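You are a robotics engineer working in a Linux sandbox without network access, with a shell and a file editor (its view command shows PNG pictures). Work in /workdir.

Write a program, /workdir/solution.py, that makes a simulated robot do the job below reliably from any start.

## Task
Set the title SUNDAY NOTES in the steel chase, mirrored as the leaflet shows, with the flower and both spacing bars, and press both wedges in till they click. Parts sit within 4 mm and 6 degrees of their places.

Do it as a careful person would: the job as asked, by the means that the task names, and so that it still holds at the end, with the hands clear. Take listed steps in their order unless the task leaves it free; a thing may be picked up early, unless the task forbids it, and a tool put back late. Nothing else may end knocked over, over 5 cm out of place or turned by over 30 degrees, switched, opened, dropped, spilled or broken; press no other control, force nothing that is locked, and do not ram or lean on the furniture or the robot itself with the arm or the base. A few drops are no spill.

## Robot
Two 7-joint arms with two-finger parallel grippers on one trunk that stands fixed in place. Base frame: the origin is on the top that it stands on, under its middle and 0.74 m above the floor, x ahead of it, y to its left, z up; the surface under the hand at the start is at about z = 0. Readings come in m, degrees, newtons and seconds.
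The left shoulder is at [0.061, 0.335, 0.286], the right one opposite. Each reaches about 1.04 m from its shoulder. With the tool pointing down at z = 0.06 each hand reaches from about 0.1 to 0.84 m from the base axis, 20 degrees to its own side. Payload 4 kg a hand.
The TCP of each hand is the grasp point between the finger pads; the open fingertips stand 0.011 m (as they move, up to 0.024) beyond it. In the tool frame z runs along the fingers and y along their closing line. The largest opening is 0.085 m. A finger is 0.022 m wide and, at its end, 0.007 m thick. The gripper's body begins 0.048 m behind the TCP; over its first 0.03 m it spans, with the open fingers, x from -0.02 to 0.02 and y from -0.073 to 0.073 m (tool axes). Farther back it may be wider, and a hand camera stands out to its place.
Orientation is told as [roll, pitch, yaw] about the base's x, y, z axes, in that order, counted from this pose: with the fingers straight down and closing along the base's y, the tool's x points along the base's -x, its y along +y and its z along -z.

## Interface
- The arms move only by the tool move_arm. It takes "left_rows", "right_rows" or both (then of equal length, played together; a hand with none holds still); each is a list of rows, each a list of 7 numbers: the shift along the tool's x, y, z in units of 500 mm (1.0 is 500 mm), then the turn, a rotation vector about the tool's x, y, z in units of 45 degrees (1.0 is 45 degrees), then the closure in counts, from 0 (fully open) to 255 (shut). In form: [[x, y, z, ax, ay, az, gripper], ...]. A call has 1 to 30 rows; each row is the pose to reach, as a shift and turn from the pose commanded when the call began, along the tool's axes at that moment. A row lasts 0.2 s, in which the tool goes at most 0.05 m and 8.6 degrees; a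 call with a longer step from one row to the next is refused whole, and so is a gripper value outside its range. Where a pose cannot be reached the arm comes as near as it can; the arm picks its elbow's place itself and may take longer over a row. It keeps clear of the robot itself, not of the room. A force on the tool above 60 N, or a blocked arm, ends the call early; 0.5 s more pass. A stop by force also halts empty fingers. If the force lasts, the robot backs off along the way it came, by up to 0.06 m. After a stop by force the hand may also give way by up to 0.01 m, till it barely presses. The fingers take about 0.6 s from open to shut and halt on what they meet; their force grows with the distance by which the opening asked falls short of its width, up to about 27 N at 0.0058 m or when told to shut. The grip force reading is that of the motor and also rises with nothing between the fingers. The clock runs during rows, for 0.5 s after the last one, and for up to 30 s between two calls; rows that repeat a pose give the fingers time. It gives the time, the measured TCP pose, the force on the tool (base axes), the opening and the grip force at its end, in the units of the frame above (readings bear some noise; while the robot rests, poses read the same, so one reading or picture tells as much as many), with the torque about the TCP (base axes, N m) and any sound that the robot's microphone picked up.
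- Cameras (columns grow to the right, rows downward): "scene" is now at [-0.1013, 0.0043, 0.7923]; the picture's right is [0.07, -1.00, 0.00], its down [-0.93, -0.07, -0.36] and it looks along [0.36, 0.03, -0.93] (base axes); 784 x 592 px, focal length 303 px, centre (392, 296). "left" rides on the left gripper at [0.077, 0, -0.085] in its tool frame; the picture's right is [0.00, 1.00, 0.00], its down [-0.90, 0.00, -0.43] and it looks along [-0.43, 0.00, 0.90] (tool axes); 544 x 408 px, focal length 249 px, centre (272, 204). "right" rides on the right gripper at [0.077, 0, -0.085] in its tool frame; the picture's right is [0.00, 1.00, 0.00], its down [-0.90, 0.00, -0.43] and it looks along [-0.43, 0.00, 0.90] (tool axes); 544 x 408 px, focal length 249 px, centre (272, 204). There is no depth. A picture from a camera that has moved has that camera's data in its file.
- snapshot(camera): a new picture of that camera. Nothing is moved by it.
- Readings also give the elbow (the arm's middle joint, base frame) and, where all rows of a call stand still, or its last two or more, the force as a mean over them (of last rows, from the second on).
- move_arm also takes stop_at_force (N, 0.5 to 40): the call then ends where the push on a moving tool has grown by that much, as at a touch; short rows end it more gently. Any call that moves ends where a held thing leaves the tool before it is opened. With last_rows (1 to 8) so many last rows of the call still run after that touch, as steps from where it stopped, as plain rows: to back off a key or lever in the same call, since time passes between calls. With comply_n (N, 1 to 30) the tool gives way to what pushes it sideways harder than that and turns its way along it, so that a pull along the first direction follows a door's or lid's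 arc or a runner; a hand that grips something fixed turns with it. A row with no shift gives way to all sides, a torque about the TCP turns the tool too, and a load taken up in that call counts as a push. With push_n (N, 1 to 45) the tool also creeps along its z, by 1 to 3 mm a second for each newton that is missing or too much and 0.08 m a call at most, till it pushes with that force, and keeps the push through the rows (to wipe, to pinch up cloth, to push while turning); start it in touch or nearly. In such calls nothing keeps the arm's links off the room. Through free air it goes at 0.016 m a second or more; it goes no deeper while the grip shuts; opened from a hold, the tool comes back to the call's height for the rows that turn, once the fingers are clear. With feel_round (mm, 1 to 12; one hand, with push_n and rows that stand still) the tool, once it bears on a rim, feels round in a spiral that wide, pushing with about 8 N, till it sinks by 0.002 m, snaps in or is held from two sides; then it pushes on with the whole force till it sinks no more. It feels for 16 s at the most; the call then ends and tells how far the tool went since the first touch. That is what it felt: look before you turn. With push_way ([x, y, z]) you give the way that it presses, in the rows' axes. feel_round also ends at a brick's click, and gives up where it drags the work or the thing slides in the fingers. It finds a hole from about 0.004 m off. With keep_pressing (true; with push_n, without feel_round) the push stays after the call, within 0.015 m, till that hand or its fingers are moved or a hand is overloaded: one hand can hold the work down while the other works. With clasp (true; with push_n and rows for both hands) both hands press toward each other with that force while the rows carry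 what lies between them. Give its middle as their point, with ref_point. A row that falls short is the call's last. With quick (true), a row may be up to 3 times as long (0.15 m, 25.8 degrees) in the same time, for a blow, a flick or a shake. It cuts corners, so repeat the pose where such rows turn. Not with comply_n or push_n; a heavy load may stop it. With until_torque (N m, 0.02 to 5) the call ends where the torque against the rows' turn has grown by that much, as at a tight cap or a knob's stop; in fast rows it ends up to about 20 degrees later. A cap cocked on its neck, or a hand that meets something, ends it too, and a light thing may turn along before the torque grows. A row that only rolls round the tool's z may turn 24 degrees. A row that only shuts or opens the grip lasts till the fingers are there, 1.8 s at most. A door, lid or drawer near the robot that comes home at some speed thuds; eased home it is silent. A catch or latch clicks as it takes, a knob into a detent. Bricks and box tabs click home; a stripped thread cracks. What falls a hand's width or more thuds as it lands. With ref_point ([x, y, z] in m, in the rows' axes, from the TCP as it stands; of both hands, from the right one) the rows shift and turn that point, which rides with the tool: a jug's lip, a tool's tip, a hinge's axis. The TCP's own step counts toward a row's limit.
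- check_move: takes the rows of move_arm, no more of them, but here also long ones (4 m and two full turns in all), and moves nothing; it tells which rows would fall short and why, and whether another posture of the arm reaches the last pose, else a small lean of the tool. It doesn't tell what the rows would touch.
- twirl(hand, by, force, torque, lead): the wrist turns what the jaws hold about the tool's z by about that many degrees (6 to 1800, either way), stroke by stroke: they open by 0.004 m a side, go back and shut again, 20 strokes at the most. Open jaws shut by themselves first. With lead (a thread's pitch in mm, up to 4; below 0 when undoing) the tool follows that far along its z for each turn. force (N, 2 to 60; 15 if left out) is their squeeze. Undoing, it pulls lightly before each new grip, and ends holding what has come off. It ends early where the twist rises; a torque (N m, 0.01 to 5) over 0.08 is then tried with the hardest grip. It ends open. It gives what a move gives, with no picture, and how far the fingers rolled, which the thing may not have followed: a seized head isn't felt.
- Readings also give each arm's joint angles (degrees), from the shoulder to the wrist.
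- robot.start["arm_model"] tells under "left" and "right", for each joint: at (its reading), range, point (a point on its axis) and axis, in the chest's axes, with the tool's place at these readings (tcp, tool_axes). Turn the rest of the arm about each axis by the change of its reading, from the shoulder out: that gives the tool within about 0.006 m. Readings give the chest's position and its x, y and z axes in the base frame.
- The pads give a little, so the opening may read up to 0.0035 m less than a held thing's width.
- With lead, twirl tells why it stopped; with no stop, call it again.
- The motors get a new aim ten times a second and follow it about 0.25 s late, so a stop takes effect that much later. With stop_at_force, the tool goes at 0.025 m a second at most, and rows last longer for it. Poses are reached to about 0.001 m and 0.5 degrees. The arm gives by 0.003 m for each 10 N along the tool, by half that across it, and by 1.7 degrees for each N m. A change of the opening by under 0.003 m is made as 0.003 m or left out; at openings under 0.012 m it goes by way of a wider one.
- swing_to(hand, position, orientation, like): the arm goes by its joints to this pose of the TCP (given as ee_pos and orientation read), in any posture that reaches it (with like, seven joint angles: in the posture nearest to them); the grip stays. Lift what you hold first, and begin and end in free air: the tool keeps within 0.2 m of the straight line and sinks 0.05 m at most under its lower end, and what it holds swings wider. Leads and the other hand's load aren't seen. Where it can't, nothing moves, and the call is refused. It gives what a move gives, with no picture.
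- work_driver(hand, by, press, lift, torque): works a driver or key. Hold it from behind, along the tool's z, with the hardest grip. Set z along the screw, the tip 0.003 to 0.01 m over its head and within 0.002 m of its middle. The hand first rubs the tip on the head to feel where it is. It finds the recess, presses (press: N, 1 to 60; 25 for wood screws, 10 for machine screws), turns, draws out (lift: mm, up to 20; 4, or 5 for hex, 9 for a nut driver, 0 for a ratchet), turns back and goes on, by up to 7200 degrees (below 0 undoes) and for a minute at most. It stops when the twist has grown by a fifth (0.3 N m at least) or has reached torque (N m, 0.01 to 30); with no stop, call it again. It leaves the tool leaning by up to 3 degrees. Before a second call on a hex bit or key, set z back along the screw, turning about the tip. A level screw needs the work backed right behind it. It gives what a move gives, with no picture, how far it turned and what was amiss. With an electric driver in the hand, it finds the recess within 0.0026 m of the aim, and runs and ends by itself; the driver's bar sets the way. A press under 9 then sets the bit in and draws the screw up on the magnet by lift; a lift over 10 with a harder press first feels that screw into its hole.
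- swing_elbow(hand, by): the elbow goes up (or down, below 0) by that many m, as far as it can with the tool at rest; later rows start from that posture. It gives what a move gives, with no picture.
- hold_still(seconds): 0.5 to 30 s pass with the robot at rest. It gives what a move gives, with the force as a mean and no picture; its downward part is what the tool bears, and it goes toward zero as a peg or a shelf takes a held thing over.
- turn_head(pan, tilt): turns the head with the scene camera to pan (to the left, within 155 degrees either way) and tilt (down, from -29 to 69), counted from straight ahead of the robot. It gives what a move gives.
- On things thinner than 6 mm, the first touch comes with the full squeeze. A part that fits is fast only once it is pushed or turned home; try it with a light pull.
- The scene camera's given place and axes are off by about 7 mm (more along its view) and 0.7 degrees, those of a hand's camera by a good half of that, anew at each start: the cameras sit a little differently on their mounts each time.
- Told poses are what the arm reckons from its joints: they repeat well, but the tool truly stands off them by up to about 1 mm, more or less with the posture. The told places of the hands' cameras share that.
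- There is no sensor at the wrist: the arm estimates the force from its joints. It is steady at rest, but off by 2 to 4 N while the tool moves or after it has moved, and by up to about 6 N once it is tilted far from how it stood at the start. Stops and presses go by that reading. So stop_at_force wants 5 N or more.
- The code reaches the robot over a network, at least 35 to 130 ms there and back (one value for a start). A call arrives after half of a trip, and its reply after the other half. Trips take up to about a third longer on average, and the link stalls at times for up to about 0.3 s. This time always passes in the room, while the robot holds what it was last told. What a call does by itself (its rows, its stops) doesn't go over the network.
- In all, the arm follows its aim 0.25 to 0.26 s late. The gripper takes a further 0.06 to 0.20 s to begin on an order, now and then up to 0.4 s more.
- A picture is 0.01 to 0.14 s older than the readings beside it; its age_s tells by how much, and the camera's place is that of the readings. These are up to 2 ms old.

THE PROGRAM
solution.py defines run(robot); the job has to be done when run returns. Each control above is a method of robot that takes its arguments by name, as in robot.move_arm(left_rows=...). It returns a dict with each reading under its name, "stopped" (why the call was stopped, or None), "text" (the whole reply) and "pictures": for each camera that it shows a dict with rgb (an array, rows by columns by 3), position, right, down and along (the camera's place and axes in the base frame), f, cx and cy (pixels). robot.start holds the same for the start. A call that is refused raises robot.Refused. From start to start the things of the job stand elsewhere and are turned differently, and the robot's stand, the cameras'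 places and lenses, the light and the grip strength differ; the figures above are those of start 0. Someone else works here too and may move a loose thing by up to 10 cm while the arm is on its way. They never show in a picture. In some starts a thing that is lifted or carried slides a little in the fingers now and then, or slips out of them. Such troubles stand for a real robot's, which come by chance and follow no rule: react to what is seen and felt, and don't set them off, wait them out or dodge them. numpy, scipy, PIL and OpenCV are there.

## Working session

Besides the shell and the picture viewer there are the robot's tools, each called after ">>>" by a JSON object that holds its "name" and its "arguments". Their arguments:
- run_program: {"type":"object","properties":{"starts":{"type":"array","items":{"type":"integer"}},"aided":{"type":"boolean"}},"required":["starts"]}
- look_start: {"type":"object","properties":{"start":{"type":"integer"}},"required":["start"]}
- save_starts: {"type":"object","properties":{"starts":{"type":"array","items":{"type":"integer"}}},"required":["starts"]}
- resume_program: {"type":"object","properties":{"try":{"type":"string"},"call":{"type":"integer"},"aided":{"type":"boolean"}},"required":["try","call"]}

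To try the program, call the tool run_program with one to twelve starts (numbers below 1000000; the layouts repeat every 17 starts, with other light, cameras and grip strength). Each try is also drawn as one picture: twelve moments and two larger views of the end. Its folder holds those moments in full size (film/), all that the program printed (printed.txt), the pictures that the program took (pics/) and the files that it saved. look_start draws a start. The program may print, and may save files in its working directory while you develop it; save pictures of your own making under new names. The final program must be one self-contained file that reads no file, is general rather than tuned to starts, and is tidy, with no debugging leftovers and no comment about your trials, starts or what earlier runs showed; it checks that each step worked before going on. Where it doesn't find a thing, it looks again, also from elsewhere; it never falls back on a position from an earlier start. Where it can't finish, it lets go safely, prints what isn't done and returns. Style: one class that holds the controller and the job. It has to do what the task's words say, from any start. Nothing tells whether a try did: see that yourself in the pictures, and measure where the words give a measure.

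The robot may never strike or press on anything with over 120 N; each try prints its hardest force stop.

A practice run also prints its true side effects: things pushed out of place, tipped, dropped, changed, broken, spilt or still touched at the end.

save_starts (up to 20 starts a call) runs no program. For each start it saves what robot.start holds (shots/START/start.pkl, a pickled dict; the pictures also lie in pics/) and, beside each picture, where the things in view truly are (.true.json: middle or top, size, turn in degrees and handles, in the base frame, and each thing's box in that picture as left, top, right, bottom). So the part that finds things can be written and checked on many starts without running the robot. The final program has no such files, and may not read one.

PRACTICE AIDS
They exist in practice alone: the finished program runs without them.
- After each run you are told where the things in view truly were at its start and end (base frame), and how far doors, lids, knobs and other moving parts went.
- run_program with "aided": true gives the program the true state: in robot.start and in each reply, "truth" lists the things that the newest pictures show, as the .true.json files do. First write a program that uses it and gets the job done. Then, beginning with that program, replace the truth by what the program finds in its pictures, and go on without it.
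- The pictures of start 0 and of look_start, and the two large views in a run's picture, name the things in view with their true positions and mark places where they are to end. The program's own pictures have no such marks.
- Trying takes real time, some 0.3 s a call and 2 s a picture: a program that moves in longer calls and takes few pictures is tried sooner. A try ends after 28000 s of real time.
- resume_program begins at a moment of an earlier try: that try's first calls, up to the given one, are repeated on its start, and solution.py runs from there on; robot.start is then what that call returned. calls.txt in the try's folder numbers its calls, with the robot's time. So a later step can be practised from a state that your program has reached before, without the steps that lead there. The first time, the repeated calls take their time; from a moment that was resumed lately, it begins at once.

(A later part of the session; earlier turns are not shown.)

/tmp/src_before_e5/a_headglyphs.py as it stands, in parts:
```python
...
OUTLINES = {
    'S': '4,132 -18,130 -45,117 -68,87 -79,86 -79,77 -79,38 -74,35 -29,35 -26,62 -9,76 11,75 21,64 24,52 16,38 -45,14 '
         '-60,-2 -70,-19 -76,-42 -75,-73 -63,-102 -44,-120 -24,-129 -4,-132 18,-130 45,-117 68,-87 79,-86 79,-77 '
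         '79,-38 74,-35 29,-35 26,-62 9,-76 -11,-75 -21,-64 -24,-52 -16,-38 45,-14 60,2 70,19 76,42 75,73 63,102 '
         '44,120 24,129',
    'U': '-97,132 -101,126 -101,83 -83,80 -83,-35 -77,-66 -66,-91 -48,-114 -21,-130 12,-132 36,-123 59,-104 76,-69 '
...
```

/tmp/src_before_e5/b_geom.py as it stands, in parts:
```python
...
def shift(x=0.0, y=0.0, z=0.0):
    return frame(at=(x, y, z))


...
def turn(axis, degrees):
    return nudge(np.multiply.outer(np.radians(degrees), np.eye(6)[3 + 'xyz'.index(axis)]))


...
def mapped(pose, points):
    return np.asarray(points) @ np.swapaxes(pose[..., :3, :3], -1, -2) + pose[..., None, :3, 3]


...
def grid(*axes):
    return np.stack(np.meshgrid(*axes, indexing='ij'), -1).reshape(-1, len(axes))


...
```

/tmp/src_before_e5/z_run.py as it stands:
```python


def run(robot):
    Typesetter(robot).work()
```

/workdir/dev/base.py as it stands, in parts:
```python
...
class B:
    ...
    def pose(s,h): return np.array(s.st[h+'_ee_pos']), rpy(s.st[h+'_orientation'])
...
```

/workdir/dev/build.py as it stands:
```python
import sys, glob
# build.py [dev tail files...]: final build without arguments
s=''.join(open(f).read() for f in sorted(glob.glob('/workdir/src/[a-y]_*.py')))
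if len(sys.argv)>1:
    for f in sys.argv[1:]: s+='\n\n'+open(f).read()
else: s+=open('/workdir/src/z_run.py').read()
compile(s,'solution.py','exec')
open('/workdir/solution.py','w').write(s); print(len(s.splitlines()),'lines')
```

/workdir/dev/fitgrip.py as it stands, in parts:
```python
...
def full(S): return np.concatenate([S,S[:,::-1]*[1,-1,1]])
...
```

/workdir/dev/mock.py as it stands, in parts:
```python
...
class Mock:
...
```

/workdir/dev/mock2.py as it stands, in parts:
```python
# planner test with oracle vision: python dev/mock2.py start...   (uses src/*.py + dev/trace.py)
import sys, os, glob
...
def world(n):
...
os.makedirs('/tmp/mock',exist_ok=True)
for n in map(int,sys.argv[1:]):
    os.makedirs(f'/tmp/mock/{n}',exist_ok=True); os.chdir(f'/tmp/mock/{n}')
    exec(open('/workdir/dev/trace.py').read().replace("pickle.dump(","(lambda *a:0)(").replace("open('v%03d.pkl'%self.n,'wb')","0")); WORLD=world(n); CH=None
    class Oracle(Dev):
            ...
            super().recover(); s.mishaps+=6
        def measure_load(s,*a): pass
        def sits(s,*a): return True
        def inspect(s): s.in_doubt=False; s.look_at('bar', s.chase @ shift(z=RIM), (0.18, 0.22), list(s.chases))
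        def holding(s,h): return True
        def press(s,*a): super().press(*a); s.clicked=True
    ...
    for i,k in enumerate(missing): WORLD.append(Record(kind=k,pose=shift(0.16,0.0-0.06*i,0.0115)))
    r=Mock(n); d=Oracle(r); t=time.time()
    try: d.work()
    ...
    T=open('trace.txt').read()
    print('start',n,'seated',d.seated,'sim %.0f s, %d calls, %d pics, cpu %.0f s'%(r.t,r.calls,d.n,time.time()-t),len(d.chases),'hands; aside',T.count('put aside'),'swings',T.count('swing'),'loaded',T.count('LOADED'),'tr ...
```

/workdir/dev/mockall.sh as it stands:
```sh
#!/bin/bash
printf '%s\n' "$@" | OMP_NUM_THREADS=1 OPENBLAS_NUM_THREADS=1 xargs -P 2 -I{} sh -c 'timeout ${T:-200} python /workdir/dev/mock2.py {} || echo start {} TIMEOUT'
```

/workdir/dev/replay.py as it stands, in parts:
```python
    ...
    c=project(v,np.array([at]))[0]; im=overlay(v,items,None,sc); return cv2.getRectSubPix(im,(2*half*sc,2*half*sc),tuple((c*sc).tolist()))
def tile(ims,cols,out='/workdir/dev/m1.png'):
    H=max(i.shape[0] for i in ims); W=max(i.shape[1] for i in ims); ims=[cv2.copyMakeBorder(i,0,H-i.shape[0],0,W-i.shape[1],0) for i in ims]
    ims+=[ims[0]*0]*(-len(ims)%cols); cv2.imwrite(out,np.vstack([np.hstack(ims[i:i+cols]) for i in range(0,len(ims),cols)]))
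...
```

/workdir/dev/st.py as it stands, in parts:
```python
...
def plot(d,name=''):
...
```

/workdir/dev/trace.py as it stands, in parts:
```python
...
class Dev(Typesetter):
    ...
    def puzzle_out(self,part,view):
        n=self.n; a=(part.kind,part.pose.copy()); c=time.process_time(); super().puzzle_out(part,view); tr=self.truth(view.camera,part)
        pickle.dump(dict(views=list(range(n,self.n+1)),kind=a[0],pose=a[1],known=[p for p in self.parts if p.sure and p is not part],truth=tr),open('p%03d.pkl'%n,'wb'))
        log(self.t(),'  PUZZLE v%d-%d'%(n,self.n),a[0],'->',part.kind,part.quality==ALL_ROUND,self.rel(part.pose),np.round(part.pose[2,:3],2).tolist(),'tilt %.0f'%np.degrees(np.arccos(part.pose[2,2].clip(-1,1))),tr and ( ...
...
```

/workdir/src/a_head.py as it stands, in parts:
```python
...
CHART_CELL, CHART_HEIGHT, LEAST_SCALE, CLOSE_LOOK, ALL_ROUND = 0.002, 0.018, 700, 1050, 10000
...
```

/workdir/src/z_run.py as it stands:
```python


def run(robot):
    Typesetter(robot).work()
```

```bash
cd /workdir && python - <<'EOF'
import re
s=open('dev/mock2.py').read()
s=s.replace("        def measure_load(s,*a): pass\n","        def measure_load(s,*a): pass\n        def puzzle_out(s,part,view):\n            w=min(WORLD,key=lambda w:norm(w.pose[:3,3]-part.pose[:3,3])); vars(part).update(kind='block' if w.kind in OUTLINES and w.pose[2,2]<0.7 else w.kind,pose=w.pose.copy(),sure=True,quality=ALL_ROUND)\n")
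open('dev/mock2.py','w').write(s)
EOF
cat > /tmp/w.py <<'EOF'
import sys; sys.argv=['x']
exec(open('/workdir/dev/mock2.py').read())
import matplotlib; matplotlib.use('Agg'); import matplotlib.pyplot as plt
fig,ax=plt.subplots(figsize=(10,7))
for n in range(17):
    W=world(n); P=np.array([w.pose[:3,3] for w in W]); ax.plot(-P[:,1],P[:,0],'.',ms=4)
    for w in W:
        if w.kind=='bar': e=mapped(w.pose,[(-.076,0,0),(.076,0,0)]); ax.plot(-e[:,1],e[:,0],'b-',lw=.5)
for y in (-.335,.335): ax.add_patch(plt.Circle((y,.061),.05,color='k'))
ax.add_patch(plt.Circle((0,0),.05,color='k')); ax.set_aspect(1); ax.grid(); fig.savefig('/workdir/dev/m1.png',dpi=80)
EOF
python /tmp/w.py 2>&1 | tail -3
```

```text
    import matplotlib; matplotlib.use('Agg'); import matplotlib.pyplot as plt
    ^^^^^^^^^^^^^^^^^
ModuleNotFoundError: No module named 'matplotlib'
```

```bash
cd /workdir && cat > /tmp/w.py <<'EOF'
import sys; sys.argv=['x']
exec(open('/workdir/dev/mock2.py').read())
im=np.full((760,1200,3),255,np.uint8); px=lambda p:(int(600-800*p[1]),int(620-800*p[0]))
for n in range(17):
    W=world(n); col=tuple(int(c) for c in np.random.default_rng(n).integers(0,200,3))
    for w in W:
        cv2.circle(im,px(w.pose[:3,3]),3,col,-1)
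        if w.kind=='bar': e=mapped(w.pose,[(-.076,0,0),(.076,0,0)]); cv2.line(im,px(e[0]),px(e[1]),col)
    d=[min(norm(w.pose[:2,3]-c)-.05 for c in [(.061,.335),(.061,-.335),(0,0)]) for w in W]
    print(n,np.round(np.sort(d)[:5],2))
for c in [(.061,.335),(.061,-.335),(0,0)]: cv2.circle(im,px(c),40,(0,0,0),-1); cv2.circle(im,px(c),120,(0,0,0),1)
cv2.imwrite('/workdir/dev/m1.png',im)
EOF
python /tmp/w.py 2>&1 | tail -20
```

```text
Traceback (most recent call last):
  File "/tmp/w.py", line 5, in <module>
    W=world(n); col=tuple(int(c) for c in np.random.default_rng(n).integers(0,200,3))
  File "<string>", line 14, in world
NameError: name 'TN' is not defined
```

View /workdir/dev/m1.png

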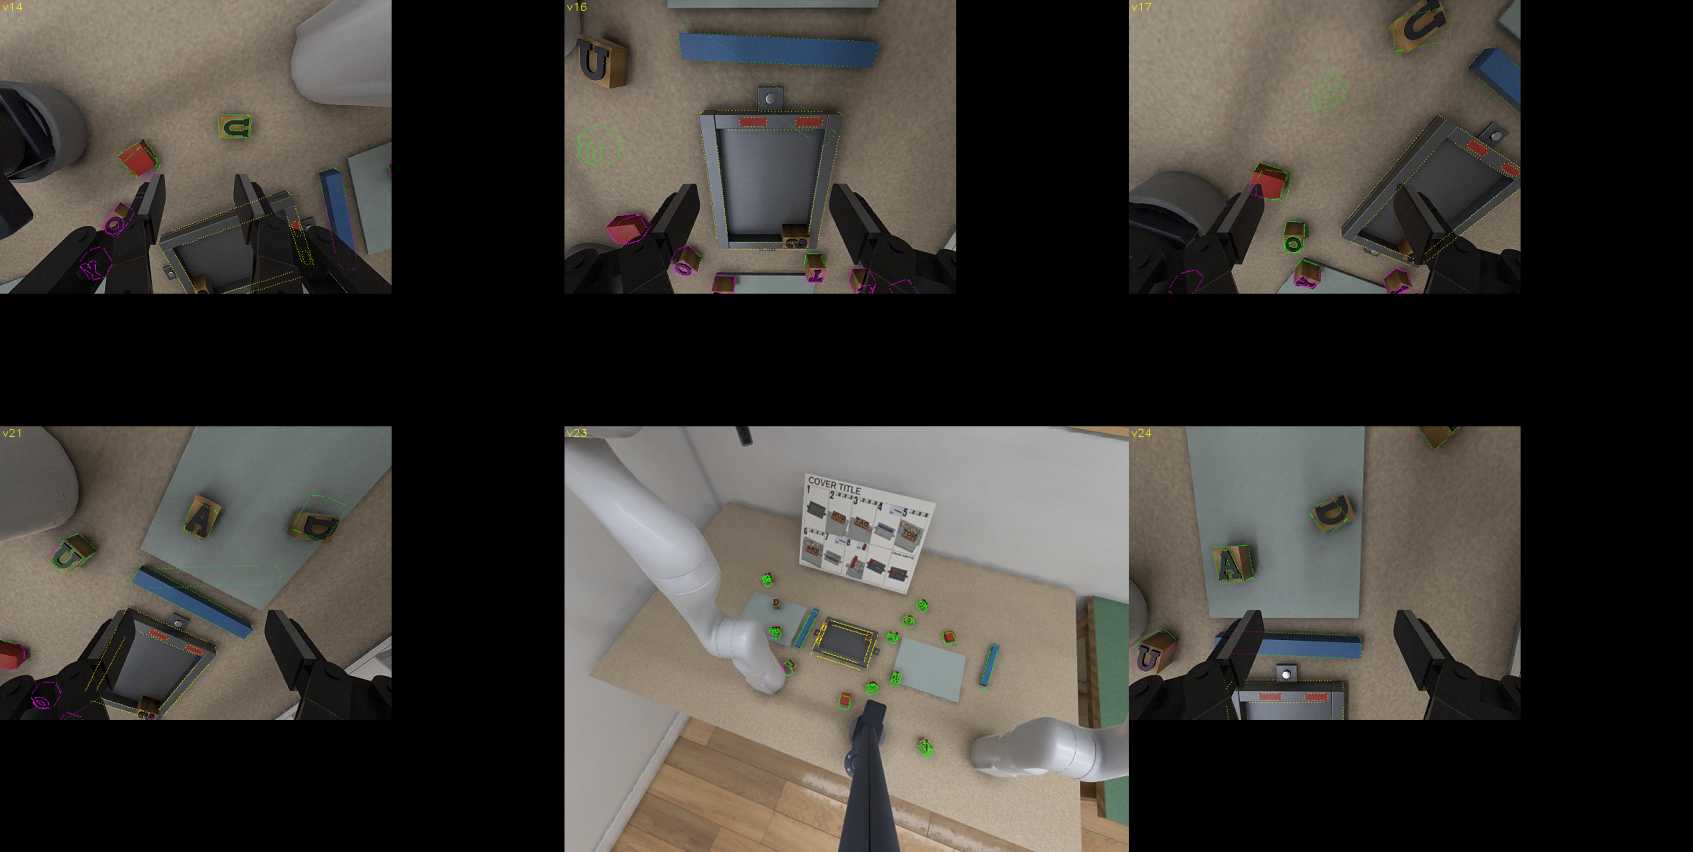

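```bash
cd /workdir && sed -i "2a TN={'letter %s block'%k.lower():k for k in WIDTHS}; TN.update({'flower block':'*','spacing bar':'bar','locking wedge':'wedge'})" /tmp/w.py && python /tmp/w.py 2>&1 | tail -20
```

```text
0 [0.13 0.14 0.15 0.17 0.22]
1 [0.08 0.1  0.12 0.17 0.18]
2 [0.07 0.1  0.14 0.16 0.2 ]
3 [0.11 0.13 0.16 0.2  0.28]
4 [0.06 0.07 0.15 0.15 0.19]
5 [0.13 0.23 0.27 0.31 0.34]
6 [0.08 0.1  0.11 0.12 0.13]
7 [0.07 0.09 0.18 0.18 0.2 ]
8 [0.05 0.07 0.1  0.12 0.17]
9 [0.06 0.13 0.13 0.15 0.16]
10 [0.05 0.12 0.14 0.16 0.18]
11 [0.07 0.08 0.09 0.11 0.11]
12 [0.07 0.08 0.15 0.15 0.18]
13 [0.07 0.12 0.14 0.16 0.2 ]
14 [0.15 0.31 0.41 0.42 0.46]
15 [0.1  0.11 0.11 0.16 0.2 ]
16 [0.05 0.09 0.1  0.24 0.26]
```

View /workdir/dev/m1.png

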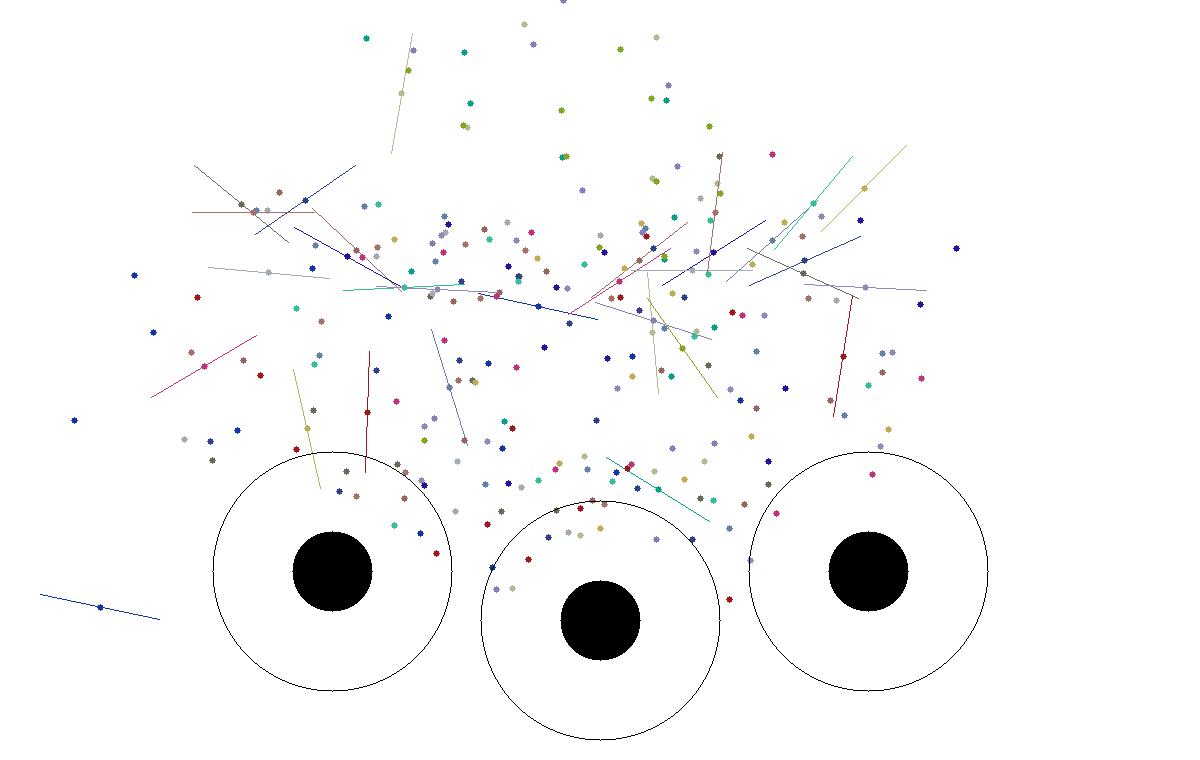

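```bash
cd /workdir && python - <<'EOF'
s=open('dev/mock2.py').read()
a=s.index("for n in map(int,sys.argv[1:]):")
head,body=s[:a],s[a:]
body=body.replace("for n in map(int,sys.argv[1:]):","for arg in sys.argv[1:]:\n    n,case=map(int,arg.split(':'))")
body=body.replace("/tmp/mock/{n}","/tmp/mock/{n}_{case}")
body=body.replace("    r=Mock(n);","""    C=np.array([(.061,.335),(.061,-.335),(0,0)]); rng=np.random.default_rng(100*n+case); cand=[]
    for w in WORLD:
        if w.kind not in OUTLINES: continue
        for _ in range(300):
            a=rng.uniform(0,6.3); p=w.pose[:2,3]+rng.uniform(0.04,0.1)*np.array([np.cos(a),np.sin(a)]); dd=norm(C-p,axis=1).min()-0.05
            if 0.022<dd<0.05 and all(norm(o.pose[:2,3]-p)>0.05 for o in WORLD if o is not w): cand.append((w,p,dd))
    if not cand: continue
    w,p,dd=cand[rng.integers(len(cand))]; S=next(o for o in WORLD if o.kind=='S'); S.kind=w.kind; w.kind='S'; w.pose=shift(*p,0.0115)@turn('z',rng.uniform(0,360))
    class Oracle(Oracle):
        def count_in(s,part): super().count_in(part); s.mishaps+=100
    r=Mock(n);""")
body=body.replace("print('start',n,","print('start',arg,np.round(p,3).tolist(),'gap %.0f'%(1e3*dd),")
open('dev/mock3.py','w').write(head+body)
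EOF
(for c in 0 1 2; do for n in 1 2 4 6 7 8 9 10 11 12 13 16; do echo $n:$c; done; done) | OMP_NUM_THREADS=1 OPENBLAS_NUM_THREADS=1 timeout 570 xargs -P 2 -I{} sh -c 'timeout 120 python /workdir/dev/mock3.py {} 2>&1 | grep -v "^Not set" || echo start {} TIMEOUT' | cut -c1-170
```

```text
start 2:0 [0.099, -0.004] gap 49 seated 1 sim 55 s, 36 calls, 9 pics, cpu 5 s 2 hands; aside 0 swings 4 loaded 0 trouble 0 {'S': 1}
start 1:0 [0.094, 0.002] gap 44 seated 1 sim 73 s, 47 calls, 10 pics, cpu 9 s 2 hands; aside 1 swings 4 loaded 0 trouble 0 
start 4:0 [0.041, 0.068] gap 29 seated 1 sim 65 s, 42 calls, 12 pics, cpu 7 s 2 hands; aside 0 swings 4 loaded 0 trouble 0 
start 6:0 [0.117, -0.27] gap 35 seated 1 sim 74 s, 49 calls, 11 pics, cpu 8 s 2 hands; aside 1 swings 4 loaded 0 trouble 0 {'A': 1}
start 7:0 [0.032, 0.089] gap 45 seated 1 sim 78 s, 52 calls, 13 pics, cpu 9 s 2 hands; aside 1 swings 4 loaded 0 trouble 0 
start 8:0 [0.146, 0.379] gap 46 seated 1 sim 70 s, 49 calls, 11 pics, cpu 8 s 2 hands; aside 1 swings 4 loaded 0 trouble 0 
start 10:0 [0.083, 0.002] gap 33 seated 1 sim 54 s, 34 calls, 8 pics, cpu 5 s 2 hands; aside 0 swings 4 loaded 0 trouble 0 
start 9:0 [0.157, -0.329] gap 46 seated 1 sim 77 s, 51 calls, 11 pics, cpu 9 s 2 hands; aside 1 swings 5 loaded 0 trouble 0 
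start 11:0 [0.078, -0.009] gap 29 seated 1 sim 66 s, 48 calls, 11 pics, cpu 8 s 2 hands; aside 1 swings 4 loaded 0 trouble 0 {'E': 1}
start 12:0 [0.139, -0.287] gap 42 seated 1 sim 117 s, 77 calls, 18 pics, cpu 15 s 2 hands; aside 2 swings 5 loaded 0 trouble 0 
start 13:0 [0.102, 0.251] gap 44 seated 1 sim 75 s, 51 calls, 11 pics, cpu 8 s 2 hands; aside 1 swings 5 loaded 0 trouble 0 {'E': 1}
start 1:1 [0.118, -0.268] gap 38 seated 1 sim 66 s, 39 calls, 9 pics, cpu 5 s 2 hands; aside 0 swings 5 loaded 0 trouble 0 
start 2:1 [0.072, 0.013] gap 23 seated 1 sim 55 s, 36 calls, 9 pics, cpu 5 s 2 hands; aside 0 swings 4 loaded 0 trouble 0 {'S': 1}
start 16:0 [0.083, -0.049] gap 47 seated 1 sim 105 s, 70 calls, 15 pics, cpu 14 s 2 hands; aside 2 swings 5 loaded 0 trouble 0 {'S': 1}
start 4:1 [-0.006, 0.086] gap 37 seated 1 sim 58 s, 38 calls, 11 pics, cpu 7 s 2 hands; aside 0 swings 4 loaded 0 trouble 0 
start 6:1 [0.148, 0.332] gap 37 seated 1 sim 73 s, 51 calls, 12 pics, cpu 9 s 2 hands; aside 1 swings 4 loaded 0 trouble 0 {'A': 1}
start 7:1 [0.096, -0.016] gap 47 seated 1 sim 88 s, 58 calls, 15 pics, cpu 11 s 2 hands; aside 1 swings 5 loaded 0 trouble 0 
start 8:1 [0.053, -0.078] gap 44 seated 1 sim 87 s, 56 calls, 12 pics, cpu 9 s 2 hands; aside 1 swings 5 loaded 0 trouble 0 
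start 10:1 [0.04, 0.26] gap 28 seated 1 sim 54 s, 34 calls, 8 pics, cpu 5 s 2 hands; aside 0 swings 4 loaded 0 trouble 0 
start 9:1 [0.15, -0.364] gap 43 seated 1 sim 77 s, 51 calls, 11 pics, cpu 8 s 2 hands; aside 1 swings 5 loaded 0 trouble 0 
start 11:1 [0.126, 0.261] gap 48 seated 1 sim 66 s, 48 calls, 11 pics, cpu 8 s 2 hands; aside 1 swings 4 loaded 0 trouble 0 {'E': 1}
start 13:1 [0.066, 0.056] gap 37 seated 1 sim 75 s, 51 calls, 11 pics, cpu 8 s 2 hands; aside 1 swings 5 loaded 0 trouble 0 {'E': 1}
start 12:1 [0.114, -0.263] gap 40 seated 1 sim 165 s, 100 calls, 20 pics, cpu 19 s 2 hands; aside 3 swings 6 loaded 0 trouble 0 
start 1:2 [0.095, 0.016] gap 46 seated 1 sim 57 s, 35 calls, 8 pics, cpu 5 s 2 hands; aside 0 swings 5 loaded 0 trouble 0 
start 16:1 [0.08, 0.012] gap 31 seated 1 sim 88 s, 65 calls, 15 pics, cpu 14 s 2 hands; aside 2 swings 4 loaded 0 trouble 0 {'S': 1}
start 2:2 [0.079, 0.023] gap 32 seated 1 sim 55 s, 36 calls, 9 pics, cpu 5 s 2 hands; aside 0 swings 4 loaded 0 trouble 0 {'S': 1}
start 6:2 [0.152, -0.299] gap 47 seated 1 sim 74 s, 49 calls, 11 pics, cpu 7 s 2 hands; aside 1 swings 4 loaded 0 trouble 0 {'A': 1}
start 4:2 [-0.033, 0.069] gap 26 seated 1 sim 90 s, 57 calls, 15 pics, cpu 11 s 2 hands; aside 1 swings 4 loaded 0 trouble 0 
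start 7:2 [0.075, 0.059] gap 46 seated 1 sim 72 s, 51 calls, 13 pics, cpu 9 s 2 hands; aside 1 swings 4 loaded 0 trouble 0 
start 8:2 [0.072, -0.06] gap 44 seated 1 sim 90 s, 56 calls, 12 pics, cpu 8 s 2 hands; aside 1 swings 5 loaded 0 trouble 0 
start 10:2 [0.136, 0.336] gap 25 seated 1 sim 54 s, 34 calls, 8 pics, cpu 5 s 2 hands; aside 0 swings 4 loaded 0 trouble 0 
start 9:2 [0.149, -0.346] gap 38 seated 1 sim 77 s, 51 calls, 11 pics, cpu 8 s 2 hands; aside 1 swings 5 loaded 0 trouble 0 
start 11:2 [0.119, 0.258] gap 47 seated 1 sim 66 s, 48 calls, 11 pics, cpu 8 s 2 hands; aside 1 swings 4 loaded 0 trouble 0 {'E': 1}
start 13:2 [0.074, 0.064] gap 47 seated 1 sim 75 s, 51 calls, 11 pics, cpu 7 s 2 hands; aside 1 swings 5 loaded 0 trouble 0 {'E': 1}
start 12:2 [0.105, -0.261] gap 36 seated 1 sim 120 s, 78 calls, 18 pics, cpu 13 s 2 hands; aside 2 swings 5 loaded 0 trouble 0 
start 16:2 [0.075, 0.052] gap 41 seated 1 sim 68 s, 50 calls, 12 pics, cpu 8 s 2 hands; aside 1 swings 4 loaded 0 trouble 0 {'S': 1}
```

```bash
cd /workdir && python dev/build.py dev/trace.py && df -h /workdir | tail -1 && du -sh runs
```

```text
2050 lines
/dev/vda        252G  9.1G   73G  12% /
6.9G	runs
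```

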